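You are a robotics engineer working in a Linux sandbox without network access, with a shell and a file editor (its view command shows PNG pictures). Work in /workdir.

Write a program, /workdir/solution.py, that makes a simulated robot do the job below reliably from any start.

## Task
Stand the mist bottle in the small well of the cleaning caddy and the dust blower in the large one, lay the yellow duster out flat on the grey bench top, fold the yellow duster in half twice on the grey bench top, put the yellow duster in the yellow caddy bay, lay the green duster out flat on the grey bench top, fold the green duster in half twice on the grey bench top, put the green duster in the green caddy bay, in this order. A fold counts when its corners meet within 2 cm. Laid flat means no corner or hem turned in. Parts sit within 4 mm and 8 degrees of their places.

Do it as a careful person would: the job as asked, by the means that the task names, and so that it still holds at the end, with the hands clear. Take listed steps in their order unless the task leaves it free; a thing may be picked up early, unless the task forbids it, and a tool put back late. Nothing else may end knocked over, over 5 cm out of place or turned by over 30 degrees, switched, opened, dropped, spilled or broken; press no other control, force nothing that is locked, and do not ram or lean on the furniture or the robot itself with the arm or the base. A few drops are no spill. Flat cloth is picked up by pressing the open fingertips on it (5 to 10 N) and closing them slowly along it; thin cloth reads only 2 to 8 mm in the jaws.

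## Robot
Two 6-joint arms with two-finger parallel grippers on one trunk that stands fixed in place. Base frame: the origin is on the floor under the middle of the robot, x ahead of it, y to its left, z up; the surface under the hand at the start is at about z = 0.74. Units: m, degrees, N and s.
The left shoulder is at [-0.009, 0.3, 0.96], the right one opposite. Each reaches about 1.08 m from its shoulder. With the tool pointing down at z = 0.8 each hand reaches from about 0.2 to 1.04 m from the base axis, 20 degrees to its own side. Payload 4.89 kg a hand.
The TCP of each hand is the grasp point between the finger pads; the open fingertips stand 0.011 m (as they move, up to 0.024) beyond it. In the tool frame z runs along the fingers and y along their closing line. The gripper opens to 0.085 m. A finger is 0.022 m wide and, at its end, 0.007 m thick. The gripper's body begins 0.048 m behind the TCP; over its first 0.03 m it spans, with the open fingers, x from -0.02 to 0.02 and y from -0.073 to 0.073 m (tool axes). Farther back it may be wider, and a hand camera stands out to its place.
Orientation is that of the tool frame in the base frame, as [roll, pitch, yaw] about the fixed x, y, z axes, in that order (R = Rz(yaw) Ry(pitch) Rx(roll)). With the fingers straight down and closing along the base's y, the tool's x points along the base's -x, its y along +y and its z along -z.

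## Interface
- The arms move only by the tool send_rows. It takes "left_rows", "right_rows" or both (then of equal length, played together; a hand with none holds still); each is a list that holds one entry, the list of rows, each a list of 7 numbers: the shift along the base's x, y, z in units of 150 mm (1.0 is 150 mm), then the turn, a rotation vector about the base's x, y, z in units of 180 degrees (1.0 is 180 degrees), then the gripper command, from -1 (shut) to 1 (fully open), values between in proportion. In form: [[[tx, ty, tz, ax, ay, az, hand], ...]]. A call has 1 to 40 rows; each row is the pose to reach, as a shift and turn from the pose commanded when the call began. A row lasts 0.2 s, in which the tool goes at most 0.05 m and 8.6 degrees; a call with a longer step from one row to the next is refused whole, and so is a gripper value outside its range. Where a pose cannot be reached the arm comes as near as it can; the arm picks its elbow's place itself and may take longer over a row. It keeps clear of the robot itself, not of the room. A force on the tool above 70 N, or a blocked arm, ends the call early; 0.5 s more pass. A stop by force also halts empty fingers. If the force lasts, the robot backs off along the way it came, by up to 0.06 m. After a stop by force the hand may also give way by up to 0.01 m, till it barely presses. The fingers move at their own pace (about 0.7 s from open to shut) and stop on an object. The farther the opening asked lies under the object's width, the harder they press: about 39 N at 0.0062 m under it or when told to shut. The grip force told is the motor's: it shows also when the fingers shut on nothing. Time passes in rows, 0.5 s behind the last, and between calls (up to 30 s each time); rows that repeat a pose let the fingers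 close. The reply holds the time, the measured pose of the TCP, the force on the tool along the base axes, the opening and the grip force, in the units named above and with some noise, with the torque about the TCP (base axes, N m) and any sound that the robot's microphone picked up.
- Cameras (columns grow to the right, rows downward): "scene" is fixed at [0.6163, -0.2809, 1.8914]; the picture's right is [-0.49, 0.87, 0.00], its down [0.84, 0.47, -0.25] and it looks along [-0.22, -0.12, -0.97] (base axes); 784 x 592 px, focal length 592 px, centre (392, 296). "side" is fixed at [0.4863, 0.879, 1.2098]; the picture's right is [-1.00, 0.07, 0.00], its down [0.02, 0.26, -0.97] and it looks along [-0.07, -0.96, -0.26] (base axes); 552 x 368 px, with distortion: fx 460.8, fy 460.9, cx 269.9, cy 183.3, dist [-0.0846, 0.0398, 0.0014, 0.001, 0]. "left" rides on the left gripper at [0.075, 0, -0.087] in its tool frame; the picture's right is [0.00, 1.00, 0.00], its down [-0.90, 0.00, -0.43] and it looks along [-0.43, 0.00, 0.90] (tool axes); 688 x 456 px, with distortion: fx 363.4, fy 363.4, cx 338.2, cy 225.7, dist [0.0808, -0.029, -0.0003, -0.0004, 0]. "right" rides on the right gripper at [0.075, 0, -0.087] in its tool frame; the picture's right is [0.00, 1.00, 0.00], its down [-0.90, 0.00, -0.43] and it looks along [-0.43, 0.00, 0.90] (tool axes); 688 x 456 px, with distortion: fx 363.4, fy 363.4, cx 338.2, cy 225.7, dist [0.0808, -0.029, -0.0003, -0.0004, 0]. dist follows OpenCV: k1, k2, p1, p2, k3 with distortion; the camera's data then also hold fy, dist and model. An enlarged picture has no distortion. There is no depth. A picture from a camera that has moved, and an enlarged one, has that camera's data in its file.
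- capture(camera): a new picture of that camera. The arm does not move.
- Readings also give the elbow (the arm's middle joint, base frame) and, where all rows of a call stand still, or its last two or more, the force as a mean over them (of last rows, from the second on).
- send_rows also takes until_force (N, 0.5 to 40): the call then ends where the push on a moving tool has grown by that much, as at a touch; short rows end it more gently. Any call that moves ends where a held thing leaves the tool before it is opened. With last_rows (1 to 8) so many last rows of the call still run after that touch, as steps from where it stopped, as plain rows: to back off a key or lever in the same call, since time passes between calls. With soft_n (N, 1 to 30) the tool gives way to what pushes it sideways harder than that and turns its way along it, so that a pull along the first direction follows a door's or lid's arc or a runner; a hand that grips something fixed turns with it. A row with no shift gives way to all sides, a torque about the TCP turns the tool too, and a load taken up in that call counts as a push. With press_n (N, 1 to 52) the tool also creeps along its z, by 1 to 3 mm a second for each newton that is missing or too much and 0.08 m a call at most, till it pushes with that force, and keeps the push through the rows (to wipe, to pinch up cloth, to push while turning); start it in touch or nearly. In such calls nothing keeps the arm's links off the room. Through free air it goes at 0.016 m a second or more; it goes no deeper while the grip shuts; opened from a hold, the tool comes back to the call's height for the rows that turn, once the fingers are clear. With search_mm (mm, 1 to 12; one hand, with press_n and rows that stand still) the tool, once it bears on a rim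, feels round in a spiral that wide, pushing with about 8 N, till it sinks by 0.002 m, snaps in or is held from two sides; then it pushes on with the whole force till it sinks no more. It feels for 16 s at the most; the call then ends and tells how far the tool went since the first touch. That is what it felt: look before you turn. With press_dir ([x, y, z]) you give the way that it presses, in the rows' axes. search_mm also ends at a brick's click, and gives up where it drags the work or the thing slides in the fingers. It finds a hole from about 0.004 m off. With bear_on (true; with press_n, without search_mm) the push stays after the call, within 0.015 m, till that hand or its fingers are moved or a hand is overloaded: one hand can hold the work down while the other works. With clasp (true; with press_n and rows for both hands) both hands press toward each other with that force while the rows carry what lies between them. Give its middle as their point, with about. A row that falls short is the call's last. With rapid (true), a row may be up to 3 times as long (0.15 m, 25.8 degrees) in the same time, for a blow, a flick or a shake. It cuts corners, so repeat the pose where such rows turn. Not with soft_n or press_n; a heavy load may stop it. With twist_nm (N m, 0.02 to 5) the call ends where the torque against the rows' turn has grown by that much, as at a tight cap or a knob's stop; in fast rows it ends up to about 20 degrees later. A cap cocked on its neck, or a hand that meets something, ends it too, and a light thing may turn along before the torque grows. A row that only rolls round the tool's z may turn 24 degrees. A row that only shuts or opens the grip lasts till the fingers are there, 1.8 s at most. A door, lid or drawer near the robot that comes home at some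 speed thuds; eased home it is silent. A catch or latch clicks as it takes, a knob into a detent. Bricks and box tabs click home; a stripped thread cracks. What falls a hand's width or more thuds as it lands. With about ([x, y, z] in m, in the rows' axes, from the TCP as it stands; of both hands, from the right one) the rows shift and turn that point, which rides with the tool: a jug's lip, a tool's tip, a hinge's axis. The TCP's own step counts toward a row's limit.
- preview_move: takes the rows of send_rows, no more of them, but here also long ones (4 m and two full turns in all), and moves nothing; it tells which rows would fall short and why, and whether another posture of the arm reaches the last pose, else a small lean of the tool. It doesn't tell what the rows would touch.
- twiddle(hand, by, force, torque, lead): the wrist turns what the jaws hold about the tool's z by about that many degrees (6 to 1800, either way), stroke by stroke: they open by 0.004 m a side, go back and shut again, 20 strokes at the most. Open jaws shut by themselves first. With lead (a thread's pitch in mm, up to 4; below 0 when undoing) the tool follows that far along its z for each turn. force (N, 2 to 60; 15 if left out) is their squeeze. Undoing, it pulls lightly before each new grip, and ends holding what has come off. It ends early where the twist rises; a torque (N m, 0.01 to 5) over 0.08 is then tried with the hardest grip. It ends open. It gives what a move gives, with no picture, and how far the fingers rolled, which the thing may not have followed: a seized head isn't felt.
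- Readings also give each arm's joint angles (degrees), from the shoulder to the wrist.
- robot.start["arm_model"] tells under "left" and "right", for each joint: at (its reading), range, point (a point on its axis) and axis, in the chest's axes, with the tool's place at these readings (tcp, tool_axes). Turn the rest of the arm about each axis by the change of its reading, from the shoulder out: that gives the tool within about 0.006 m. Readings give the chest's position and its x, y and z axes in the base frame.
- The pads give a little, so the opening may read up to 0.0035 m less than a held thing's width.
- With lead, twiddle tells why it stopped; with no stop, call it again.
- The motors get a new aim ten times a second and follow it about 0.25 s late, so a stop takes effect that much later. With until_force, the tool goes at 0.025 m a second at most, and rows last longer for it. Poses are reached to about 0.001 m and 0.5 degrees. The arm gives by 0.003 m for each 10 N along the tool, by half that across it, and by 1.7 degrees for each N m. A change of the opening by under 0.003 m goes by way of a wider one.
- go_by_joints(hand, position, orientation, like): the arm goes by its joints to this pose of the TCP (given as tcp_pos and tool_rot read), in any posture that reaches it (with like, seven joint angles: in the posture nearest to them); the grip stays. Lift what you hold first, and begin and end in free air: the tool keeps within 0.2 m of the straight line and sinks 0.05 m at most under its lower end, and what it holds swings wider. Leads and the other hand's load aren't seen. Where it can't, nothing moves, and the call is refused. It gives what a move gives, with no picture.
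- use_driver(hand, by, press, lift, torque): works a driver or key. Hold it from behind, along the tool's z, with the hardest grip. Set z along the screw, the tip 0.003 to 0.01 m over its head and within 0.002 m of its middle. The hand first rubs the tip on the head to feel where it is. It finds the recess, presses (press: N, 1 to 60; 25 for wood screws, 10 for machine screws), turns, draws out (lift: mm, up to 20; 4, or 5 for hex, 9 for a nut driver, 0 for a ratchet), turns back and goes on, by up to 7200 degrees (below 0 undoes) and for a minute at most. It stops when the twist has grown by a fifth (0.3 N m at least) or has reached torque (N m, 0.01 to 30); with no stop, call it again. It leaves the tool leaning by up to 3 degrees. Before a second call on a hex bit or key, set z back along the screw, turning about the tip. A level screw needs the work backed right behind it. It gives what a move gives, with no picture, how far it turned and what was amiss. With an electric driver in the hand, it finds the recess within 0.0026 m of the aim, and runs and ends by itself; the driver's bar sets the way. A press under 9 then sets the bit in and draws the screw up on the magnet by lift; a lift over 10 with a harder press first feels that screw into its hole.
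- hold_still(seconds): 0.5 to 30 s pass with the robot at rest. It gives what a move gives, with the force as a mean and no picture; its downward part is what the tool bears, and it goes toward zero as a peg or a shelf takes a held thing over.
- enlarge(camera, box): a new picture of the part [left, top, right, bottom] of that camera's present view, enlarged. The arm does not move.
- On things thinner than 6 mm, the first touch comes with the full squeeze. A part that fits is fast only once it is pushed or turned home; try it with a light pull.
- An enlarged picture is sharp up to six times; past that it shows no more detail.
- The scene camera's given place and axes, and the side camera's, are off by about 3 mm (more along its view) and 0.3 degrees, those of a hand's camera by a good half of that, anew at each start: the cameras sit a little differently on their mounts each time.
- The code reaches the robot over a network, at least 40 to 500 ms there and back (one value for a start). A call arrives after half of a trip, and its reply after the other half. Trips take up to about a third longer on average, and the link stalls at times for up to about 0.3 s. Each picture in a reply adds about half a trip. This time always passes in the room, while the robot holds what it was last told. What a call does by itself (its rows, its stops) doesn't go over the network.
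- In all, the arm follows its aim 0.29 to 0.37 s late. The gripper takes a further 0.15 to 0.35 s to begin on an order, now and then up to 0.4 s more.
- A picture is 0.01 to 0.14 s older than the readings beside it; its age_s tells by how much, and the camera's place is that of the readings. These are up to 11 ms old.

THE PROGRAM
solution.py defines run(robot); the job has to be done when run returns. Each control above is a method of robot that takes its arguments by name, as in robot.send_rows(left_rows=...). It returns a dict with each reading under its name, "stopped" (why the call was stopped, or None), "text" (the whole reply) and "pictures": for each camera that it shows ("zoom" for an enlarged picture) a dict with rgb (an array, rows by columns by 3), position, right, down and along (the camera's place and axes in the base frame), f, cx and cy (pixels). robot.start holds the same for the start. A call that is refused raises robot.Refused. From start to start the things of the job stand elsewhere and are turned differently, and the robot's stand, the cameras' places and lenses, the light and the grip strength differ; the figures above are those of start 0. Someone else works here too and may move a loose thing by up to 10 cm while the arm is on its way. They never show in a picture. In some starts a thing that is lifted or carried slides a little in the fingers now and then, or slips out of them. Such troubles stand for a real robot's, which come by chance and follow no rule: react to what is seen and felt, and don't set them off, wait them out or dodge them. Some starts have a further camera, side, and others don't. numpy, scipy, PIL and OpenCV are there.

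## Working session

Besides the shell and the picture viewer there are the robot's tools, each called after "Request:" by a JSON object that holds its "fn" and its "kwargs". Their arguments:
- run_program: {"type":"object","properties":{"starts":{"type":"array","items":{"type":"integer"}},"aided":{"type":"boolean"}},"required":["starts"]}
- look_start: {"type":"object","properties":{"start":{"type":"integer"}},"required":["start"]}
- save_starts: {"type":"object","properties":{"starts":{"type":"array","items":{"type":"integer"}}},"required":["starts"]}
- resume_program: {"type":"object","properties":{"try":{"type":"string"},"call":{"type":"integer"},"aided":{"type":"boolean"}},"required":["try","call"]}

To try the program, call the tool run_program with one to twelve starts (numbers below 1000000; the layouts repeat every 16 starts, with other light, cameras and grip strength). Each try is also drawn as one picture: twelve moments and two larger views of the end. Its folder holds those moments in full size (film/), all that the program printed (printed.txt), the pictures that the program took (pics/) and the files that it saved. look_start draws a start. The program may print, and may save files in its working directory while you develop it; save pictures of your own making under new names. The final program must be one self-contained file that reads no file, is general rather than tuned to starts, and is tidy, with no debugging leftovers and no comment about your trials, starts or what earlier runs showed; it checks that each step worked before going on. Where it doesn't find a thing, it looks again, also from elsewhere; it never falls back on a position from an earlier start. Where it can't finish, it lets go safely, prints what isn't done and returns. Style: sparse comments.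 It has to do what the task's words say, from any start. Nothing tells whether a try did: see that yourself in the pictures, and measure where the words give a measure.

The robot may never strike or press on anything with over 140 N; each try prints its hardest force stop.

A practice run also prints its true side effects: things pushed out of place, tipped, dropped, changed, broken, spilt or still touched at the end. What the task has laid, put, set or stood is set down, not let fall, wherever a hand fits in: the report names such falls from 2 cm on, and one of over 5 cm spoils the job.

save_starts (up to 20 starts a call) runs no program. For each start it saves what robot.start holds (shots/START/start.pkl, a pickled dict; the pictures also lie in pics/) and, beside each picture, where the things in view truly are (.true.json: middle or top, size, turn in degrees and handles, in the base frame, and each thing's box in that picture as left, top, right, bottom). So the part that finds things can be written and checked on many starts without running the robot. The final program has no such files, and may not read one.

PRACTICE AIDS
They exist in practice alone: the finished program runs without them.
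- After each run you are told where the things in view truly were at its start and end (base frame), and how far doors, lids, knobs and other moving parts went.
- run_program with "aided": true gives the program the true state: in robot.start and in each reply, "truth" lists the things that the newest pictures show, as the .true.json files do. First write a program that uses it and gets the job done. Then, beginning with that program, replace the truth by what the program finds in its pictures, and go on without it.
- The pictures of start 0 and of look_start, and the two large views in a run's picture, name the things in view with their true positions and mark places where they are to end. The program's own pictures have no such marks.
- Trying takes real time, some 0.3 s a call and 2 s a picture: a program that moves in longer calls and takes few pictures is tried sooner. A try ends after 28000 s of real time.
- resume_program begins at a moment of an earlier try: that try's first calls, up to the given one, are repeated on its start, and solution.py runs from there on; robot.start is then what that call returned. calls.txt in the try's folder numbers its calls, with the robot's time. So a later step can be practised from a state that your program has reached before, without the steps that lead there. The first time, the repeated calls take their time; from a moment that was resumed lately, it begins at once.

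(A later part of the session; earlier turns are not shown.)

```bash
cd /workdir; ls; wc -l dev/*.py; cat dev/cloth.py
```

```text
dev
pics
runs
shots
solution.py
start0
   281 dev/base.py
   722 dev/cloth.py
   540 dev/cloth_015.py
   626 dev/cloth_018.py
   672 dev/cloth_020.py
   679 dev/cloth_024.py
   726 dev/cloth_025.py
   691 dev/cloth_028.py
   699 dev/cloth_029.py
   682 dev/cloth_030.py
   370 dev/cloth_old.py
    15 dev/corn.py
    46 dev/corner_t.py
    83 dev/dbg.py
    70 dev/fake.py
   180 dev/hands.py
   172 dev/hands_023.py
    36 dev/job.py
   471 dev/lib.py
   392 dev/lib_015.py
   401 dev/lib_018.py
   408 dev/lib_020.py
   448 dev/lib_022.py
   460 dev/lib_023.py
    33 dev/mkset.py
    17 dev/montage.py
    13 dev/ol_t.py
    13 dev/pick.py
    12 dev/plan_t.py
    17 dev/pol_t.py
   243 dev/seat.py
   205 dev/seat_023.py
    21 dev/seq.py
    14 dev/sharp_t.py
    12 dev/show.py
   251 dev/sight.py
   237 dev/sight_022.py
   249 dev/sight_023.py
     6 dev/stereo_t.py
    30 dev/story.py
    14 dev/top.py
 11257 total
from hands import *  #D
SIZE = 0.29
KEEN = 53
SPINE = way(170)
LIGHT = (0.038, 3)
DOWNWARD = [0, 0, -1]
P = dict(jut=0.011, inset=0.012, lean=16, force=10, limit=1e9, gap=0.021)  #D

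Spot = namedtuple('Spot', 'middle inner cost shift slant', defaults=(0.0, 1, 0.0))
Stance = namedtuple('Stance', 'cost middle inner shift yaw lean R balls')


def quadrilateral(xy):
    """The four outermost points, anticlockwise from the far left."""
    hull = cv2.convexHull(xy[:, :2].astype(np.float32))[:, 0].astype(float)
    pick = [int(np.argmax(hull @ way(45 + 90 * k)[:2])) for k in range(4)]
    for k in list(range(4)) * 3:
        d = hull[pick[(k + 1) % 4]] - hull[pick[k - 1]]
        pick[k] = int(np.argmax(hull @ vec(d[1], -d[0])))
    return np.c_[hull[pick], np.zeros(4)]


def squared(xy):
    """Where the lines along the four sides of an outline meet, anticlockwise from the far left."""
    quad, lines = quadrilateral(xy), []
    for a, b in zip(quad, np.roll(quad, -1, 0)):
        u = unit(b - a)
        s, off = (xy - a) @ u / max(norm(b - a), 1e-6), (xy - a) @ cross(UP, u)
        side = xy[(np.abs(s - 0.5) < 0.38) & (np.abs(off) < 0.035), :2].astype(np.float32)
        if len(side) < 10:
            return quad
        dx, dy, x, y = cv2.fitLine(side, cv2.DIST_L1, 0, 1e-5, 1e-3).ravel()
        lines.append(cross(vec(x, y, 1), vec(x + dx, y + dy, 1)))
    meet = np.array([cross(lines[k - 1], lines[k]) for k in range(4)])
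    meet = meet * XY / np.where(np.abs(meet[:, 2:]) > 1e-6, meet[:, 2:], 1e-6)
    return np.where(np.linalg.norm(meet - quad, axis=1, keepdims=True) < 0.05, meet, quad)


class Duster(Outline):
    def __init__(self, relief):
        super().__init__(relief)
        self.share = cv2.contourArea(self.xy[:, :2].astype(np.float32)) / SIZE ** 2
        self.middle = (self.xy.min(0) + self.xy.max(0)) / 2
        inner = cv2.erode(relief.mask.astype(np.uint8), disc(5)) > 0
        self.top = cv2.medianBlur(np.clip(relief.height * inner * 2000, 0, 255).astype(np.uint8), 25).max() / 2000
        self.corners = {int(i): self.corner(i) for i in self.peaks(35)}
        self.quad = squared(self.xy)
        self.sides = np.linalg.norm(np.roll(self.quad, -1, 0) - self.quad, axis=1)
        self.tips = np.array([self.xy[np.argmin(np.linalg.norm(self.xy - p, axis=1))] for p in self.quad])
        self.blunt = np.linalg.norm(self.tips - self.quad, axis=1)
        self.keen = np.array([self.keenness[np.linalg.norm(self.xy - p, axis=1) < 0.025].max() for p in self.tips])
        self.turned = self.blunt * (self.keen < KEEN)
        quad = self.quad[:, :2].astype(np.float32)
        self.wavy = max(abs(cv2.pointPolygonTest(quad, tuple(map(float, p[:2])), True)) for p in self.xy)
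        spokes = [turn(UP, -90 * k) @ (p - self.quad.mean(0)) for k, p in enumerate(self.quad)]
        self.square = self.quad.mean(0) + [turn(UP, 90 * k) @ unit(sum(spokes)) * SIZE / 2 ** 0.5 for k in range(4)]

    def slack(self, i, j):
        """How much nearer two corners lie than those of a flat duster."""
        return norm(self.square[i] - self.square[j]) - norm(self.tips[i] - self.tips[j])

    def flat(self, leeway):
        return (self.share > 0.955 - 0.025 * leeway and self.sides.min() > SIZE - 0.011 - 0.01 * leeway and self.top < 0.018
                and self.wavy < 0.009 + 0.01 * leeway ** 2 and self.blunt.max() < 0.012 + 0.016 * leeway ** 2
                and self.turned.max() < 0.011 + 0.012 * leeway ** 4)

    def axes(self, k):
        """The directions along side k and inward from it."""
        along = unit(self.quad[(k + 1) % 4] - self.quad[k % 4])
        return np.array([along, cross(UP, along)])

    def measured(self, spine):
        """How far each point of the rim lies along, and in from, the side that faces this way."""
        k = self.facing(spine)
        return self.axes(k) @ (self.xy - self.quad[k]).T

    def strip_gap(self):
        """How far apart the corners lie after one fold: what one layer is too long, the other is too short."""
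        s, d = self.measured(SPINE)
        ends = [d[s < s.min() + 0.04].max(), d[s > s.max() - 0.04].max()]
        if min(ends) < 0.125 or np.ptp(s) < SIZE - 0.025 or self.share < 0.43 or self.top > 0.03:
            return 1.0
        return float(np.hypot(max(0, 2 * max(ends) + 0.004 - SIZE), max(0, np.ptp(s[d > 0.11]) - SIZE)))

    def stack_gap(self):
        """The same after two folds; the rumples of a layer count against it."""
        k, (s, d) = self.facing(way(180)), self.measured(way(180))
        if d.max() < 0.12 or self.share < 0.205 or self.top > 0.05:
            return 1.0
        s = s[d > 0.7 * d.max()]
        inside = np.array(list(itertools.product(np.linspace(s.min() + 0.018, s.max() - 0.018, 30), np.linspace(0.065, d.max() - 0.015, 20))))
        rough = np.ptp(np.percentile(self.relief.at(self.quad[k] + inside @ self.axes(k)), (5, 98)))
        self.terms = np.array([2 * d.max() + 0.003 - SIZE, 1.5 * (np.ptp(s) + 0.003 - SIZE / 2), 5 * (rough - 0.011)])  #D
        return norm(np.maximum(0, (2 * d.max() + 0.003 - SIZE, 1.5 * (np.ptp(s) + 0.003 - SIZE / 2), 5 * (rough - 0.011))))

    def hems(self, i):
        runs = [self.xy[self.part(i + 3 * s, 14, s)] for s in (1, -1)]
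        return runs, [unit(p[-4:].mean(0) - p[:4].mean(0)) for p in runs]

    def corner(self, i):
        """How much a point of the rim looks like a corner of the cloth: square, thin, with straight hems."""
        runs, ways = self.hems(i)
        angle = np.degrees(np.arccos(np.clip(ways[0] @ ways[1], -1, 1)))
        wobble = max(np.abs((p - p.mean(0)) @ cross(UP, w)).max() for p, w in zip(runs, ways))
        thin = sorted(np.percentile(self.thick[self.part(i, 22, s)], 20) for s in (1, -1))
        return float(ramp(abs(angle - 86), 48, 12) * (0.7 + 0.3 * ramp(wobble, 0.005, 0.002))
                     * (0.2 + 0.45 * ramp(thin[0], 0.012, 0.006) + 0.35 * ramp(thin[1], 0.016, 0.006)))

    def apart(self, i, j):
        return min((i - j) % self.n, (j - i) % self.n) * self.STEP

    def holds(self):
        """Points of the rim worth taking hold of: its corners, and where a hem runs out of sight."""
        found = dict(self.corners)
        thin = ndimage.minimum_filter1d(self.thick < 0.007, 21, mode='wrap')
        for i in np.flatnonzero(thin & ~(np.roll(thin, 1) & np.roll(thin, -1))):
            if all(self.apart(i, j) > 0.05 for j in found):
                found[int(i)] = 0.0
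        return found

    def pairs(self, widest):
        """(promise, i, j) for holding up the rim from point i to point j; best are two neighbouring corners."""
        holds, found = self.holds(), []
        for i, j in itertools.permutations(holds, 2):
            part, d = self.part(i, (j - i) % self.n), norm(self.xy[i] - self.xy[j])
            if not 0.09 < d < widest or len(part) > self.n / 2:
                continue
            between = max([q for k, q in holds.items() if k in part[15:-15]], default=0)
            hem = np.mean(ramp(self.thick[part], 0.011, 0.006)) * ramp(d / len(part) / self.STEP, 0.75, 0.93)
            wide = (min(d, SIZE) - 4 * max(0, d - SIZE - 0.008)) / SIZE
            beyond = max(0, cv2.contourArea(self.xy[part, :2].astype(np.float32), True)) / SIZE ** 2
            sure = 0.7 * holds[i] * holds[j] + 0.2 * (holds[i] + holds[j]) - 0.4 * between - 1.5 * beyond
            found.append((sure + wide * (0.7 + 0.6 * hem), i, j))
        return sorted(found, reverse=True)

    def spots(self, i, opening):
        """Ways to pinch the rim at point i."""
        _, ways = self.hems(i)
        d = unit(cross(UP, ways[0] - ways[1]))
        sharp = float(ramp(ways[0] @ ways[1], -0.9, -0.3))
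        found = []
        for angle, deeper in itertools.product((0, -40, 40), (0, 0.018, 0.036) if self.share < 0.7 else (0,)):
            u = turn(UP, angle) @ d
            middle = self.xy[i] + d * (0.016 - 0.007 * (1 - sharp) + deeper) + u * opening / 2
            under = np.array([[middle + u * s + cross(UP, u) * t for s in np.linspace(-0.55, 0.65, 30) * opening]
                              for t in (-0.006, 0.006)])
            off = 1 - self.relief.covers(under).mean()
            hem = ramp(self.relief.seen(self.relief.lines, self.relief.behind(under)).max(1).min(), 0.025, 0.05)
            found.append(Spot(middle, u, abs(angle) / 100 + 2 * off + 20 * max(0, self.relief.at(under).max() - 0.007)
                              + 20 * deeper + 1.2 * hem * (1 - self.corners.get(i, 0))))
        return sorted(found, key=lambda spot: spot.cost)[:4]

    def run(self, a, b):
        """Points from a to b and the length of cloth up to each."""
        line = np.linspace(a, b, 100)
        line[:, 2] = ndimage.gaussian_filter1d(self.relief.at(line), 1.5)
        return line * XY, np.r_[0, np.cumsum(np.linalg.norm(np.diff(line, axis=0), axis=1))]

    def facing(self, d):
        """The side whose outside looks most nearly along d."""
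        return int(np.argmin([self.axes(k)[1] @ d for k in range(4)]))

    def halfway(self, k, inset):
        """The middle of side k by length of cloth, this far inside the rim."""
        a, b = self.quad[k % 4], self.quad[(k + 1) % 4]
        along, inward = self.axes(k)
        line, s = self.run(a + along * 0.004 + inward * 0.02, b - along * 0.004 + inward * 0.02)
        p = np.array([np.interp(s[-1] / 2, s, x) for x in line.T]) - inward * 0.02
        rim = self.xy[np.abs((self.xy - p) @ along) < 0.012]
        rim = rim[np.linalg.norm(rim - p, axis=1) < 0.05]
        return p + inward * (inset + (np.median((rim - p) @ inward) if len(rim) else 0))


class Pinching(Lookout):
    """The pinches that work cloth."""

    def stances(self, hand, spots, opening, z):
        """The ways for a hand to stand on any of these spots with both fingertips, cheapest first."""
        found = []
        for p, d, cost, shift, slant in spots:
            for yaw, lean in itertools.product((heading(d) - 90, heading(d) + 90), range(-40, 41, 4 if len(spots) == 1 else 8)):
                R = down(yaw, lean)
                t, end = touching(p, R, opening, z), touching(p + d * shift * opening / 2, R, 0, z)
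                (span, roll), (last, _) = stretch(hand, t + UP * 0.03, R), stretch(hand, end, R)
                if max(span, last) > 0.808 or abs(roll) > (168 if len(spots) == 1 else 155):
                    continue
                balls = np.vstack([body(hand, t, R, opening), gripper(end, R)])
                if self.room.gap(balls) > 0.002:
                    awkward = norm(R[:, 2] * XY - slant) + abs(wrap(yaw)) / (200 if len(spots) > 1 else 1000)
                    found.append(Stance(cost + awkward, p, d, shift, yaw, lean, R, balls))
        return sorted(found, key=lambda s: s.cost)

    def plans(self, spots, opening, z=FELT, either=True):
        """(cost, stance of each hand) for one or two lists of spots, the first the left hand's unless either; cheapest first."""
        found = []
        for hands in itertools.permutations(SIDE, len(spots)) if either else [SIDE]:
            for both in itertools.product(*[self.stances(h, s, opening, z) for h, s in zip(hands, spots)]):
                found.append((sum(s.cost for s in both), dict(zip(hands, both))))
        return (p for p in sorted(found, key=lambda p: p[0]) if len(spots) == 1 or gap(*[s.balls for s in p[1].values()]) > 0.012)

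    def above(self, plan, opening, z=FELT):
        goals = {h: self.rest(h) for h in SIDE}
        for h, s in plan.items():
            t = touching(s.middle, s.R, opening, z)
            goals[h] = [(t + UP * 0.04, reaching(h, t + UP * 0.04, s.R, 0.812), jaw(opening)), (t + UP * 0.005, s.R)]
        return goals

    def press(self, hands, force):
        for _ in range(4):
            self.a.play({h: [self.a.pose(h)] * 3 for h in hands}, press_n=force, press_dir=DOWNWARD)
            if min(self.a.force(h)[2] for h in hands) > (0.7 if force > 8 else 0.4) * force:
                break

    def pinch(self, plan, opening, z=FELT, force=6):
        """Pinch up a pleat; with shift the inner finger stays where it is."""
        a, goals = self.a, self.above(plan, opening, z)
        self.travel(goals)
        if force > 8:
            log('aimed', *[(a.pos(h) - goals[h][-1][0]) * 1000 for h in plan])  #D
            a.move({h: goals[h][-1:] for h in plan})
            log('aimed', *[(a.pos(h) - goals[h][-1][0]) * 1000 for h in plan])  #D
        self.press(plan, force)
        log('stood', *[(a.pos(h) - goals[h][-1][0]) * 1000 for h in plan])  #D
        for h in plan: log('pressed', state(a, h))  #D
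        closing = np.linspace(0, 1, 2 + int(opening / 0.006))[1:]
        # A row that only shuts the grip waits for the fingers; with a slight shift in each they close in one go.
        waver = 0.0006 * (np.arange(len(closing), 0, -1) % 2 * 2 - 1)
        a.play({h: [(a.pos(h) + s.inner * (opening / 2 * f if s.shift else w), a.rot(h), jaw(opening * (1 - f)))
                    for f, w in zip(closing, waver)] for h, s in plan.items()}, press_n=force, press_dir=DOWNWARD)
        for h in plan: log('closed', state(a, h))  #D
        for again in range(3):
            weak = [h for h in plan if a.now[h + '_finger_force'] < 22 or a.width(h) > 0.007 and not again]
            if weak:
                a.play({h: [(a.pos(h), a.rot(h), g) for g in (jaw(max(0.0032, a.width(h) + 0.0005)), SHUT)] for h in weak})
        for h in plan: log('pinched', state(a, h))  #D
        self.check(plan)

    def unpinch(self, inner, opening, more=0.0):
        """Press the pleat's foot on the bench and draw it out flat with the outer finger."""
        a = self.a
        self.press(inner, 4)
        for h in inner: log('landed', state(a, h))  #D
        a.play({h: [(a.pos(h) - d * (opening / 2 + more) * f - a.rot(h)[:, 2] * (tip(opening * f) - tip(0)), a.rot(h), jaw(opening * f))
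                    for f in np.linspace(0, 1, 8)[1:]] for h, d in inner.items()}, press_n=4)
        for h in inner: log('unpinched', state(a, h))  #D

    def holding(self, hand):
< truncated lines 297-520 >
...            self.trail(hand, opening, -np.sign(stance.R[:, 1] @ stance.inner))
                    return 0.0
        raise Mishap('no hold within reach')

    def stroke(self, v, places, slides):
        """Press shut fingertips on two places and slide them; tell whether the arms could."""
        a = self.a
        spots = [[Spot(p, way(heading(u) + x), 0.1 * (x != 0)) for x in (0, 45, -45, 90)] for p, u in zip(places, slides)]
        for _, plan in itertools.islice(self.plans(spots, 0.0), 20):
            above = self.above(plan, 0.0)
            slide = {h: slides[int(norm(s.middle - places[0]) > 1e-6)] for h, s in plan.items()}
            start = {h: (*above[h][-1][:2], SHUT) for h in SIDE}
            if self.clearance({h: [(start[h][0] + slide[h] - UP * 0.005,)] for h in plan}, start) > 0 and self.route(above)[0] > 0:
                self.mark(v, 'stroke', plan)  #D
                self.travel(above)
                self.press(plan, 4)
                a.move({h: [(a.pos(h) + slide[h],)] for h in plan}, speed=0.025, press_n=4, press_dir=DOWNWARD)
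                log('drawn', slides, *[state(a, h) for h in plan])  #D
                a.move({h: [(a.pos(h) + UP * 0.025,)] for h in plan})
                return True
        log('cannot draw')  #D
        return False

    def draw_out(self, v, pair):
        """Slide two corners to where those of a flat duster would lie."""
        ends = np.array([v.tips[k] + unit(v.square.mean(0) - v.square[k]) * (0.016 if v.keen[k] > KEEN else 0.035) for k in pair])
        apart = unit(ends[1] - ends[0])
        slides = v.square[pair,] - v.tips[pair,]
        slides += np.outer((-0.5, 0.5), apart) * (v.slack(*pair) + 0.006) - np.outer(slides @ apart, apart)
        x = (v.tips[pair,] + slides)[:, 0]
        slides[:, 0] += max(0, self.near + 0.02 - x.min()) - max(0, x.max() - self.wall + 0.03)
        return self.stroke(v, ends, slides)

    def smooth(self, v):
        for first in sorted(itertools.combinations(range(4), 2), key=lambda pair: -v.slack(*pair))[:3]:
            if self.draw_out(v, first):
                rest = tuple(k for k in range(4) if k not in first)
                if v.slack(*rest) > 0.012:
                    self.draw_out(v, rest)
                return True
        return False

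    def flatten(self, colour, folded, tries=60):
        """Work the duster till it lies flat; give the look that shows it so."""
        rounds, idle, mishaps, best, width, smoothed = 0, 0, 0, 0.0, 0.0, []
        for _ in range(tries):
            if time.time() - T0 > P['limit']: raise TimeoutError  #D
            try:
                if self.astray:
                    self.fetch(colour, *(LIGHT if folded and not mishaps else (0.045, 7)))
                    folded = False
                v = self.look(colour)
                if v.flat(np.clip(rounds / 16 - 0.1, 0, 1)) and not folded:
                    return v
                if v.share > 0.8 and v.sides.min() > SIZE - 0.075 and not folded:
                    rounds, smoothed = rounds + 1, smoothed + [v.share]
                    tucked = v.turned.max() > (0.011 if len(smoothed) > 1 else 0.02 if v.share > 0.93 else 1)
                    if not tucked and len(smoothed) <= 5 and np.sum(np.diff(smoothed) < 0.01) < 2 and self.smooth(v):
                        continue
                diagonal = width > 0.25 and v.share < 0.6
                idle = 0 if v.share > best + 0.05 else idle + (not diagonal or idle == 0)
                smoothed, best = [], max(best, v.share)
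                stuck = idle > (1 if v.share < 0.6 else 3) and v.share < 0.8 or folded and v.share < 0.3
                widest = 0.8 * np.ptp(v.xy[:, 1]) if diagonal else 0.315 if v.share > 0.38 else 1.0
                light = (v.share < 0.3 or v.share < 0.52 and (folded or idle > 0)) and not mishaps
                if light: log('LIGHT')  #D
                if folded and v.share < 0.56:
                    loose = -SPINE if v.share > 0.38 else way(-45)
                    v.corners = {i: 1.0 for i in v.corners if (v.xy[i] - v.middle) @ loose > 0.04}
                width, mishaps, folded = self.shake_out(v, 0 if stuck else widest, *(LIGHT if light else (0.05, 6))), 0, False
                if not width:
                    best, idle = 0.0, 0
            except Mishap as e:  #D
                log('MISHAP', e, state(self.a, 'left'), state(self.a, 'right'))  #D
            #F except Mishap:
                self.let_go()
                mishaps += 1
                self.astray |= mishaps % 3 == 0
        return None

    def let_go(self):
        """Set down on the strip whatever cloth the hands still hold."""
        a = self.a
        raised = [h for h in SIDE if self.holding(h) and self.tips(h)[2] > TOP + 0.06]
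        if len(raised) == 1:
            a.move(self.route({OTHER[raised[0]]: self.rest(OTHER[raised[0]])})[1])
            try:
                return self.trail(raised[0], 0.04, SIDE[raised[0]])
            except Mishap:
                pass
        a.move({h: [self.held(h, at(self.tips(h), min(self.tips(h)[2], TOP + 0.03)), a.rot(h)) if self.holding(h) else (),
                    (None, None, max(a.grip[h], jaw(0.03)))] for h in SIDE})

    def laying(self, plan, spin, spine, ahead, length, tilt, drag, z=TOP):
        """The steps that lift a pinched fold, turn it by spin, and lay it down with its spine leading."""
        middle = sum(s.middle for s in plan.values()) / len(plan)
        hung = at(spine - ahead * (length + 0.02 + drag), z + length + 0.03)
        lifted, steps = at(middle - vec(0.015, 0, 0), hung[2]), []
        for p, f, least in ((lifted, 0, 0), (lifted, 0.6, 0), (hung, 1, 0),
                            (at(spine - ahead * (length + 0.01 + 0.4 * drag), z + length - 0.005 - drag / 8), 1, 0.5 * tilt),
                            (at(spine - ahead * 0.025, z + 0.03), 1, tilt), (at(spine, z + 0.012), 1, tilt)):
            spun, ridge = turn(UP, spin * f), turn(UP, spin * (f - 1) + 90) @ ahead
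            for angle in np.arange(least, least + 40, 2):
                poses = {h: (p + spun @ (s.middle - middle), turn(ridge, angle) @ spun @ s.R) for h, s in plan.items()}
                if all(stretch(h, q - R[:, 2] * tip(0), R)[0] < 0.806 for h, (q, R) in poses.items()):
                    break
            print('   ', round(angle), end='') if P.get('show') else 0  #D
            steps.append({h: self.held(h, *pose) for h, pose in poses.items()})
        print() if P.get('show') else 0  #D
        return steps

    def lay(self, plan, course):
        """Lift what is pinched, draw its ridge taut, lay it down and slip the fingers off it."""
        a = self.a
        self.carry(course(plan)[0], speed=0.1)
        if len(plan) == 2:
            apart = unit((self.tips('left') - self.tips('right')) * XY)
            before = norm(self.tips('left') - self.tips('right'))  #D
            a.move({h: [(a.pos(h) + apart * SIDE[h] * 0.012,)] for h in plan}, speed=0.008, until_force=1.5)
            log('tauten', norm(self.tips('left') - self.tips('right')) - before, (a.force('right') - a.force('left')) @ apart / 2)  #D
        steps = course({h: s._replace(middle=self.tips(h) * XY) for h, s in plan.items()})
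        for h in plan: log('hung', state(a, h))  #D
        self.carry(*steps[1:3], speed=0.12, hold=2)
        self.carry(*steps[3:], speed=0.1)
        for h in plan: log('laid', state(a, h))  #D
        a.move({h: [(a.pos(h) + UP * 0.012 * abs(a.rot(h)[2, 1]), None, jaw(0.028))] for h in plan}, speed=0.1)
        a.move({h: [(a.pos(h) - a.rot(h)[:, 2] * 0.04 + UP * 0.01,)] for h in plan}, speed=0.1)

    def folding(self, spots, across, spine, ahead, tilt, drag, opening):
        """How to pinch both ends of a line over the cloth and lay it down as the spine, what lay across now underneath."""
        spin, options = wrap(heading(ahead) - heading(across)), []
        for (cost, plan), less in itertools.product(itertools.islice(self.plans([[s] for s in spots], opening, either=False), 16), (0, 8, 16, 24)):
            options.append((cost + less / 30, plan, functools.partial(
                self.laying, spin=spin, spine=spine, ahead=ahead, length=SIZE / 2 - opening / 2, tilt=tilt - less, drag=drag)))
        for _, plan, course in sorted(options, key=lambda option: option[0]):
            steps = course(plan)
            if (all(abs(stretch(h, *step[h][:2])[1]) < 170 for step in steps for h in plan)
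                    and self.clearance({h: [s[h] for s in steps] for h in plan}, steps[0]) > 0
                    and self.route(self.above(plan, opening))[0] > 0):
                log('tilt', course.keywords['tilt'], _, {h: (s.yaw, s.lean) for h, s in plan.items()}, [round(degrees(s[h][1] @ plan[h].R.T)) for h in plan for s in steps[2::3]])  #D
                return plan, course
            if P.get('why'): print({h: (round(s.yaw), s.lean) for h, s in plan.items()}, [round(stretch(h, *step[h][:2])[1]) for h in plan for step in steps], self.clearance({h: [s[h] for s in steps] for h in plan}, steps[0]), self.why())  #D
        raise Mishap('the fold is out of reach')

    def station(self):
        """How far to the right the folds are made, so that the right hand can lean in over the far hem."""
        R = down(heading(SPINE), 18)
        for y in np.linspace(self.mid, -0.17, 18):
            end = np.array([(self.near + x, y - 0.19, TOP, 0) for x in np.arange(0.04, 0.24, 0.02)])
            hem = touching(vec(self.near + 0.19, y - 0.025, 0), R, 0.04) + UP * 0.03
            if stretch('right', hem, R)[0] < 0.795 or self.room.gap(end) < 0.01:
                break
        return y

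    def first_fold(self, v, opening=0.04):
        """Fold the duster into a slightly slanting strip, whose middle both arms can reach; its lower hem juts out a little."""
        k, y = v.facing(way(0)), self.station()
        ends = [v.halfway(k + j, 0.014) for j in (1, 3)]
        across = unit(cross(UP, ends[0] - ends[1]))
        plan, course = self.folding([Spot(p - across * P['jut'], across, 0, 0) for p in ends], across,
                                    vec(self.near + 0.05, y, 0), SPINE, 30, 0.07, opening)
        self.mark(v, 'fold', plan); log('FOLD', 1, P['jut'], y)  #D
        self.pinch(plan, opening, force=9)
        self.focus = y
        self.lay(plan, course)

    def second_fold(self, v, opening=0.042):
        """Fold the strip across; the hand on its hems leans, so that the fingers' edges catch the lower one too."""
        k = v.facing(SPINE)
        inward = v.axes(k)[1]
        across = cross(inward, UP)
        ends = v.halfway(k, 0.017), v.halfway(k + 2, P['inset'])
        ridge = sum(ends) @ across / 2 - 0.003
        spots = [Spot(p + across * (ridge - p @ across), across, 0, 0, inward * np.sin(np.radians(lean)))
                 for p, lean in zip(ends, (32 - P['lean'], -P['lean']))]
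        plan, course = self.folding(spots, across, vec(self.near + 0.06, self.focus, 0), way(180), 30, 0.05, opening)
        self.mark(v, 'fold', plan); log('FOLD', 2, P['inset'], P['lean'], P['force'], 'skew', (ends[0] - ends[1]) @ across)  #D
        self.pinch(plan, opening, force=P['force'])
        log('CATCH', self.a.width('left'), self.a.width('right'))  #D
        self.lay(plan, course)

    def stow(self, colour, v, opening=0.065):
        """Take the folded duster by its spine and lay it in its bay."""
        k, z = v.facing(way(180)), FELT + 0.006
        inner, ahead = v.axes(k)[1], -self.caddy.R[:, 0]
        course = functools.partial(self.laying, spin=wrap(heading(-ahead) - heading(inner)), spine=self.bay(colour) + ahead * 0.038,
                                   ahead=ahead, length=SIZE / 2 - 0.02 - opening / 4, tilt=0, drag=0, z=TOP + 0.01)
        for _, plan in self.plans([[Spot(v.halfway(k, inset), inner, 20 * inset) for inset in (0.02, 0.028)]], opening, z):
            (hand, _), = plan.items()
            steps = course(plan)
            if (self.clearance({hand: [step[hand] for step in steps]}, {OTHER[hand]: self.rest(OTHER[hand])[0], **steps[0]}) > 0
                    and self.route(self.above(plan, opening, z))[0] > 0):
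                self.mark(v, 'stow', plan); log('STOW', {h: (s.yaw, s.lean) for h, s in plan.items()})  #D
                self.pinch(plan, opening, z, force=9)
                self.lay({hand: plan[hand]._replace(middle=self.tips(hand) * XY)}, course)
                self.astray = True
                return
        raise Mishap('no hold within reach')

    def stowed(self, colour, limit):
        """Whether the duster lies folded within its bay."""
        self.watch_caddy()
        middle = self.bay(colour)
        v = self.survey(colour, middle[:2] - 0.13, middle[:2] + 0.13)
        beyond = np.abs((v.relief.grid.points(FLOOR) - middle) @ self.caddy.R).max(2) > BAY[0] / 2
        spilt = (v.relief.patches & beyond).sum() * v.relief.grid.res ** 2
        log('INBAY', v.stack_gap(), spilt, (v.middle - middle)[:2], getattr(v, 'terms', 0) * 1000)  #D
        return v.stack_gap() < limit and spilt < 0.0004

    def fold_and_stow(self, colour, v, limit):
        """Take a flat duster through the steps, each only if the look before it shows the last one done."""
        for step, ready in ((self.first_fold, lambda v: v.flat(1)), (self.second_fold, lambda v: v.strip_gap() < limit),
                            (functools.partial(self.stow, colour), lambda v: v.stack_gap() < limit)):
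            for tries_left in (2, 1, 0):
                seen, v = v or self.look(colour), None
                if not ready(seen):
                    log('REDO', seen.strip_gap(), seen.stack_gap())  #D
                    return False
                try:
                    step(seen)
                    break
                except Mishap as e:  #D
                    log('MISHAP', e, state(self.a, 'left'), state(self.a, 'right'))  #D
                #F except Mishap:
                    self.let_go()
                    if not tries_left:
                        return False
        return self.stowed(colour, limit)

    def launder(self, colour, tries=10):
        """Tell whether the duster could be laid flat, folded twice and put in its bay."""
        self.astray = True
        for n in range(tries):
            v = self.flatten(colour, n > 0)
            try:
                if v and self.fold_and_stow(colour, v, P['gap'] + 0.0015 * n):
                    return True
            except Mishap as e:  #D
                log('MISHAP', e, state(self.a, 'left'), state(self.a, 'right'))  #D
            #F except Mishap:
                self.let_go()
        return False

    def recheck(self, colour):
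        """Tell whether the duster still lies folded in its bay, or could be brought back there."""
        for _ in range(2):
            try:
                if self.stowed(colour, 0.05):
                    return True
            except Mishap:
                pass
        return self.launder(colour)
```

```bash
cd /workdir; cat dev/job.py; cat solution.py; cat dev/dbg.py
```

```text
from seat import *  #D
from cloth import *  #D


class Job(Seating, Laundry):
    def steps(self):
        """What is to be done, in order; each step tells whether it worked."""
        for part in PARTS:
            yield f'standing the {part.name} in its well', functools.partial(self.seat, part)
        for colour in BAYS:
            yield f'laying out, folding and stowing the {colour} duster', functools.partial(self.launder, colour)
        for colour in list(BAYS)[:-1]:
            yield f'the last check of the {colour} duster', functools.partial(self.recheck, colour)
        for part in PARTS:
            yield f'the last check of the {part.name}', functools.partial(self.seat, part)

    def withdraw(self):
        self.let_go()
        self.a.move(self.route({h: self.rest(h) for h in SIDE})[1])


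@guarded  #D
def run(robot):
    job = Job(Arms(robot))
    steps = list(job.steps())
    try:
        while steps:
            log('STEP', 'check' if 'last' in steps[0][0] else steps[0][0].split()[-2 if 'duster' in steps[0][0] else 3])  #D
            if not steps[0][1]():
                break
            steps.pop(0)
    finally:
        job.withdraw()
        log('END', len(steps))  #D
        for name, _ in steps:
            print('Not done:', name)
import sys; sys.path.insert(0,'/workdir/dev')
import job
from job import *
P.update(limit=4300)
def shot(a,h,name,c,half):
    p=a.zoom(h,[c+vec(x,y,0)*half for x in(-1,1) for y in(-1,1)]); save(name+'.png',p.rgb); pickle.dump(p.data,open(name+'.pkl','wb'))
def aim(target,dist,yaw,pitch):
    R=down(yaw,pitch-25.5)
    return target-R@GAZE*dist-R@EYE,R,1.0
def close(w,name,c,pitches,yaws=(90,70,110,50,30),half=0.08):
    for pitch,yaw in itertools.product(pitches,yaws):
        goal={'right':[aim(c,0.25,yaw,pitch)],'left':w.rest('left')}
        if easy('right',*goal['right'][0][:2]) and w.route(goal)[0]>0:
            try: w.travel(goal,hold=2); shot(w.a,'right',f'{name}{w.n:02d}',c,half); w.travel({h:w.rest(h) for h in SIDE})
            except Mishap as e: log('closeup',e)
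            return
    log('noview')
class Dev(Job):
    fresh=False; folds=0
    def first_fold(s,v):
        s.folds+=1
        P.update(dict(jut=0.007,inset=0.018,lean=8,force=14) if (start_no()+s.folds)%3==0 else dict(jut=0.011,inset=0.012,lean=16,force=10))
        Job1.first_fold(s,v)
    def second_fold(s,v):
        Job1.second_fold(s,v); s.fresh=True
    def look(s,colour):
        v=Job1.look(s,colour)
        if s.fresh: s.fresh=False; close(s,'F',at(v.middle,TOP)+vec(0.01,-0.06,0),(58,50,42))
        return v
    def stow(s,colour,v):
        Job1.stow(s,colour,v); s.fresh2=True
    def stowed(s,colour,limit):
        r=Job1.stowed(s,colour,limit)
        if s.__dict__.pop('fresh2',0): close(s,'G',s.bay(colour)+vec(0.02,-0.05,0),(44,38,30))
        return r
Job1=Job; job.Job=Dev
import sys,os,re,time,json,pickle
sys.path.insert(0,'/workdir/dev')
from lib import *
import lib
_f=None; T0=time.time(); CALLS=[0]; NOW=[0.0]
def start_no():
    m=re.search(r'start(\d+)',os.getcwd()); return int(m.group(1)) if m else 0
def fmt(x):
    if isinstance(x,np.ndarray): return np.array2string(x,precision=3,suppress_small=True,separator=',').replace(' ','').replace('\n','')
    if isinstance(x,(float,np.floating)): return f'{x:.4g}'
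    if isinstance(x,(list,tuple)): return '('+' '.join(map(fmt,x))+')'
    if isinstance(x,dict): return '{'+' '.join(f'{k}:{fmt(v)}' for k,v in x.items())+'}'
    return str(x)
def log(*a):
    global _f
    if _f is None: _f=open('log.txt','a')
    print(f'[{NOW[0]:.0f}|{time.time()-T0:.0f}|c{CALLS[0]}]',*map(fmt,a),file=_f,flush=True)
KNOWN=('stops so far','time_s','left_','right_','chest','left joints allow','right joints allow')
TRUTH=[None]
def note(self,r):
    CALLS[0]+=1
    if 'truth' in r: TRUTH[0]=r['truth']
    if 'left_tcp_pos' in r:
        self.now=r; NOW[0]=r['time_s']
        for l in r['text'].split('\n'):
            if not l.startswith(KNOWN) and 'as much as was asked' not in l and l.strip(): log('   note:',l[:200])
    return r
lib.Arms.note=note
def thing(name,truth=None):
    return next((t for t in (truth or TRUTH[0] or []) if t['name']==name),None)
def state(a,h):
    r=a.now; return f"{h} {r[h+'_tcp_pos']} {r[h+'_tool_rot']} F{r.get(h+'_mean force',r[h+'_force'])} w={r[h+'_grip_width']} ff={r[h+'_finger_force']}"
def save(name,rgb): cv2.imwrite(name,rgb[...,::-1])
def load(f):
    d=json.load(open(f[:-4]+'.json')); d['rgb']=cv2.imread(f)[...,::-1].copy(); return Picture(d)
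def draw(r,marks=(),top=0.03,ticks=True):
    col=cv2.applyColorMap(np.clip(r.height/top*255,0,255).astype(np.uint8),cv2.COLORMAP_TURBO)[...,::-1].copy()
    col[~r.sure]=col[~r.sure]//2; col[~r.mask]=0
    im=r.rgb.copy(); g=r.grid
    if ticks:
        for x in np.arange(0,1.2,0.05):
            for y in np.arange(-1,1,0.05):
                u=g.cell(vec(x,y)).astype(int); cv2.circle(im,tuple(map(int,u)),1,(255,0,0),-1)
                if abs(x)<1e-6: cv2.putText(im,f'{y:.2f}',(int(u[0])-14,12),0,0.35,(255,0,0))
                if abs(y)<1e-6: cv2.putText(im,f'{x:.2f}',(2,int(u[1])+4),0,0.35,(255,0,0))
    for m in marks:
        if m[0]=='o': cv2.circle(im,tuple(map(int,g.cell(m[1]))),5,m[2],1)
        if m[0]=='l': cv2.line(im,tuple(map(int,g.cell(m[1]))),tuple(map(int,g.cell(m[2]))),m[3],2)
        if m[0]=='t': cv2.putText(im,m[2],tuple(map(int,g.cell(m[1]))),0,0.7,(0,0,255),2)
        if m[0]=='T': cv2.putText(im,m[2],tuple(map(int,g.cell(m[1]))),0,0.9,(0,0,255),2)
    return np.hstack([im,col])

def guarded(f):
    def run(robot):
        try: f(robot)
        except Exception:
            import traceback
            log('CRASH',traceback.format_exc())
            if os.environ.get('FAKE'): raise
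            print('crash, see log')
    return run

def peeker(robot,a):
    n=[0]
    def peek(points=None):
        cam='side' if 'side' in robot.start['pictures'] else 'scene'
        pic=Picture(robot.start['pictures'][cam]); c=at(a.pos('right')+vec(0,0.04,0),0.84) if points is None else points
        uv=pic.project(c); H,W=pic.rgb.shape[:2]; w=0.22*pic.f[0]/norm(c-pic.pos); h=w*H/W
        m=np.clip(uv,[w,h],[W-w,H-h]); box=[int(x) for x in (m[0]-w,m[1]-h,m[0]+w,m[1]+h)]
        n[0]+=1; save(f'P{n[0]:02d}.png',a.note(robot.enlarge(camera=cam,box=box))['pictures']['zoom']['rgb'])
    return peek


def true_pose(part):
    t=thing(part.name)
    return t and ('TRUE',np.array(t['centre']),t.get('tilt'))
SHOTS=[0]
def shot(shape,pictures,pose):
    out=[]
    for s in shape.sightings(pictures,pose):
        s.marks(shape,pose); im=s.view.rgb.copy(); c=s.canvas
        im[(c!=np.roll(c,1,0))|(c!=np.roll(c,1,1))]=(255,0,255); out.append(im)
    SHOTS[0]+=1; save(f'S{SHOTS[0]:02d}.png',np.hstack(out))
```

```bash
cd /workdir; sed -n 294,460p dev/cloth.py
```

```text
        a.move({hand: [(spots[0], R)]}, hold=2)
        second = a.zoom(hand, corners)
        relief = Relief(first, second, grid, colour, tallest, self.walls(colour, first.pos, grid))
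        self.n += 1; self.name = f'L{self.n:02d}'; self.last = relief  #D
        pickle.dump((first.data, second.data, grid, colour, self.caddy), open(self.name + '.pkl', 'wb')); save(self.name + '.png', draw(relief))  #D
        if relief.mask.sum() * grid.res ** 2 < 0.003:
            self.astray = True
            raise Mishap('the duster is out of sight')
        try:
            v = Duster(relief)
        except (ValueError, IndexError, cv2.error):
            raise Mishap('the outline is unclear')
        log('look', self.name, hand, 'area', v.share, 'sides', v.sides, 'top', v.top, 'wavy', v.wavy, 'blunt', v.blunt, 'keen', v.keen.round(), (v.stack_gap() and 0) or (v.terms * 1000).round() if v.share < 0.35 and v.stack_gap() < 1 else '', 'gaps', v.strip_gap(), v.stack_gap())  #D
        return v

    def walls(self, colour, eye, grid):
        """Where the walls of a bay show in a raster of the bench."""
        mask = np.zeros(grid.shape, np.uint8)
        for wall in frame(self.bay(colour), BAY, heading(self.caddy.R[:, 0]), RIM, 0.004):
            points = cuboid(wall, FLOOR)
            cells = grid.cell(points + (points - eye) * points[:, 2:] / (eye[2] - TOP - points[:, 2:]))
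            cv2.fillConvexPoly(mask, cv2.convexHull(cells.round().astype(np.int32)), 1)
        return cv2.dilate(mask, disc(2)) > 0

    def watch_caddy(self):
        """Find the caddy anew from right above it."""
        self.travel({'right': [(at(self.caddy.p + vec(-0.04, -0.03, 0), 1.135), down(), 1.0)], 'left': self.rest('left')}, hold=2)
        self.check_caddy([self.a.see('right').balanced()])

    def look(self, colour):
        return self.survey(colour, (self.near - 0.03, self.focus - 0.29), (self.wall + 0.02, self.focus + 0.29))

    def mark(self, v, text, plan=None):  #D
        marks = [('l', v.xy[k], v.xy[k] - v.inward[k] * 0.004, (0, 255, 0)) for k in range(0, v.n, 3) if v.thick[k] < 0.007]  #D
        marks += [('t', v.xy[i], f'{q:.1f}') for i, q in v.corners.items() if q > 0.1]  #D
        marks += [('l', s.middle - s.inner * 0.02, s.middle + s.inner * 0.02, (255, 0, 255) if h == 'left' else (0, 255, 255)) for h, s in (plan or {}).items()]  #D
        save(self.name + '.png', draw(v.relief, marks + [('T', v.relief.grid.high - vec(0.035, 0.02), text)]))  #D

    def fetch(self, colour, opening, force):
        """Find a duster, take it by an outlying part, away from the other one, and trail it on the strip."""
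        self.take_stock()
        place = self.heaps[colour]
        if place is None:
            raise Mishap('the duster is out of sight')
        v = self.survey(colour, place[:2] - 0.17, place[:2] + 0.17, 0.09)
        grid = v.relief.grid
        other = coloured(v.relief.rgb, 'green' if colour == 'yellow' else 'yellow').astype(np.uint8)
        apart = (ndimage.distance_transform_edt(cv2.morphologyEx(other, cv2.MORPH_OPEN, disc(4)) == 0) * grid.res
                 if other.sum() > 500 else np.ones(grid.shape))
        spots = []
        for i, depth in itertools.product(range(0, v.n, 8), (0.03, 0.05)):
            u = v.inward[i]
            p = v.xy[i] + u * depth
            off = 1 - v.relief.covers(p + np.outer(np.linspace(-0.6, 0.6, 9), u * opening)).mean()
            crowded = max(0, 0.08 - v.relief.seen(apart, v.relief.behind(p[None]))[0])
            spots.append(Spot(p, u, 3 * off + 25 * crowded - 8 * norm(p - v.middle) + 0.2 * self.chance.random(), 0))
        spots.sort(key=lambda spot: spot.cost)
        for _, plan in itertools.chain.from_iterable(self.plans([spots[i:i + 30]], opening, TOP + 0.012) for i in range(0, len(spots), 30)):
            (hand, stance), = plan.items()
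            z = TOP + max(0.012, v.relief.at(stance.middle[None])[0] - 0.02)
            if self.route(self.above(plan, opening, z))[0] > 0:
                self.mark(v, 'fetch', plan)  #D
                self.pinch(plan, opening, z, force)
                self.carry({hand: self.held(hand, at(stance.middle, TOP + 0.47), stance.R)}, speed=0.15, hold=2)
                log('lifted', state(self.a, hand))  #D
                self.astray = False
                return self.trail(hand, opening, -SIDE[hand], 0.47)
        raise Mishap('no hold within reach')

    def trail(self, hand, opening, s, height=0.32):
        """Hang what one hand holds and draw it out along the strip, toward the left or (s < 0) the right."""
        a = self.a
        R, here = a.rot(hand), self.tips(hand)
        x = self.near + 0.16
        top = vec(x, self.mid - 0.27 * s, TOP + max(0.37, height - 0.04))
        half = SIDE[hand] * (stretch(hand, a.pos(hand), R)[1] - stretch(hand, a.pos(hand), down())[1]) / 2
        apex = here + (top - here) * vec(1, 1, 0) * min(0.4, 0.1 / norm((top - here)[:2]))
        log('trail', hand, s)  #D
        self.focus = self.mid
        self.carry(*[{hand: self.held(hand, q, S)} for q, S in (
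            (at(here, max(here[2], TOP + 0.07)), R), (at(apex, TOP + height), down(half)), (top, down()),
            (vec(x, self.mid + 0.07 * s, TOP + 0.05), down()), (vec(x, self.mid + 0.18 * s, FELT + 0.004), down()))])
        if abs(a.rot(hand)[2, 1]) < 0.04:
            self.unpinch({hand: vec(0, -s, 0)}, opening)
        else:
            a.move({hand: [(None, None, jaw(opening))]})

    def abreast(self, plan, centre, d, spin, rest=0):
        """Poses that hold the pinches d apart across the bench, once turned by spin less rest."""
        return {h: self.held(h, centre + way(90 - rest) * SIDE[h] * d / 2, turn(UP, spin - rest) @ s.R) for h, s in plan.items()}

    def lifting(self, plan, opening):
        """The turn, the distance between the pinches and the steps that hang the cloth between both hands."""
        left, right = (at(plan[h].middle + plan[h].inner * opening / 2, FELT) for h in SIDE)
        spin, d, centre = wrap(90 - heading(left - right)), norm(left - right), (left + right) / 2
        top = vec(self.near + 0.1, self.mid, TOP + 0.33)
        steps = [self.abreast(plan, centre + UP * 0.04, d, spin, spin)]
        steps += [self.abreast(plan, centre + (top - centre) * vec(f, f, min(1, 1.5 * f)), d, spin, spin * (1 - f))
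                  for f in (0.25, 0.5, 0.75, 1)]
        return spin, top, steps

    def choose(self, v, opening, widest):
        """The best two-handed hold that the arms can take and lift: (plan, whether it is laid away from the robot)."""
        best = None
        options = [(promise + 0.12 * self.chance.random(), i, j) for promise, i, j in v.pairs(widest)]
        for promise, i, j in sorted(options, reverse=True)[:6]:
            if best and promise < best[0]:
                break
            out, tried = cross(unit(v.xy[j] - v.xy[i]), UP), 0
            for cost, plan in self.plans([v.spots(i, opening), v.spots(j, opening)], opening):
                spin = wrap(90 - heading(plan['left'].middle - plan['right'].middle))
                if abs(spin) > 115 or not all(-150 < 20 + SIDE[h] * (wrap(s.yaw) + spin) < 160 for h, s in plan.items()):
                    continue
                away = (turn(UP, spin) @ out)[0] > 0
                worth = promise - 0.15 * cost - abs(spin) / 1500
                tried += 1
                if tried > 12:
                    break
                if best and worth < best[0]:
                    continue
                steps = self.lifting(plan, opening)[2]
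                if (self.clearance({h: [s[h] for s in steps] for h in SIDE}, steps[0]) > 0
                        and self.route(self.above(plan, opening))[0] > 0):
                    best = worth, plan, away
            log('option', promise, v.xy[i][:2], v.xy[j][:2], tried, best and best[0])  #D
        return best and best[1:]

    def spread(self, plan, away, opening):
        """Hang what both hands hold, draw it taut, swing it out and lay it down with the held side leading."""
        a = self.a
        spin, top, steps = self.lifting(plan, opening)
        self.focus = self.mid
        self.carry(*steps, speed=0.2)
        if (a.force('right') - a.force('left'))[1] < 4:
            a.move({h: [pose] for h, pose in self.abreast(plan, top, 0.38, spin).items()}, speed=0.025, until_force=2.5)
        d, pull = norm(self.tips('left') - self.tips('right')), (a.force('right') - a.force('left'))[1] / 2
        log('taut', d, 'pull', pull, 'spin', spin, 'away', away, a.width('left'), a.width('right'))  #D
        self.check(SIDE)
        d -= 0.003 + max(pull, 0) * 0.001
        inner = {h: turn(UP, spin) @ s.inner for h, s in plan.items()}
        foot = 0.022 + opening * max(abs(u[0]) for u in inner.values())
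        if away:
            ahead, start, back, end = 1, self.near + 0.23, self.near - 0.01, self.wall - 0.025 - foot
        else:
            ahead, start, back, end = -1, self.near + 0.05, self.wall - 0.06, self.near + 0.012 + foot
        while self.room.gap(np.vstack([body(h, p, R) for h, (p, R, _) in self.abreast(plan, vec(back, self.mid, TOP + 0.28), d, spin).items()])) < 0.01 and back > self.near:
            back -= 0.005
        steps = [self.abreast(plan, vec(x, self.mid, TOP + z), d, spin)
                 for x, z in ((start, 0.31), (back, 0.285), (end - 0.03 * ahead, 0.04), (end + 0.008 * ahead, 0.03), (end, 0.012))]
        level = {h: self.level(h, vec(end, self.mid + SIDE[h] * (d / 2 - 0.006), FELT + 0.003), s.yaw + spin, s.lean) for h, s in plan.items()}
        opened = {h: (p - inner[h] * (opening / 2 + 0.006), R, jaw(opening)) for h, (p, R, _) in level.items()}
        neat = (max(abs(R[2, 1]) for _, R, _ in level.values()) < 0.04
                and self.clearance({h: [level[h], opened[h]] for h in SIDE}, steps[-2]) > 0)
        self.carry(steps[0], speed=0.15)
        self.carry(*steps[1:4], speed=0.55, rapid=True)
        self.carry(level if neat else steps[4], speed=0.08)
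        log('laid', neat, state(a, 'left'), state(a, 'right'))  #D
        if neat:
            self.unpinch(inner, opening, 0.006)
        else:
            a.move({h: [(None, None, jaw(0.025))] for h in SIDE})
        return d

    def shake_out(self, v, widest, opening, force):
        """Spread the cloth from two holds no wider apart than given, or else trail it from one; tell the width."""
        choice = self.choose(v, opening, widest)
        if choice:
```

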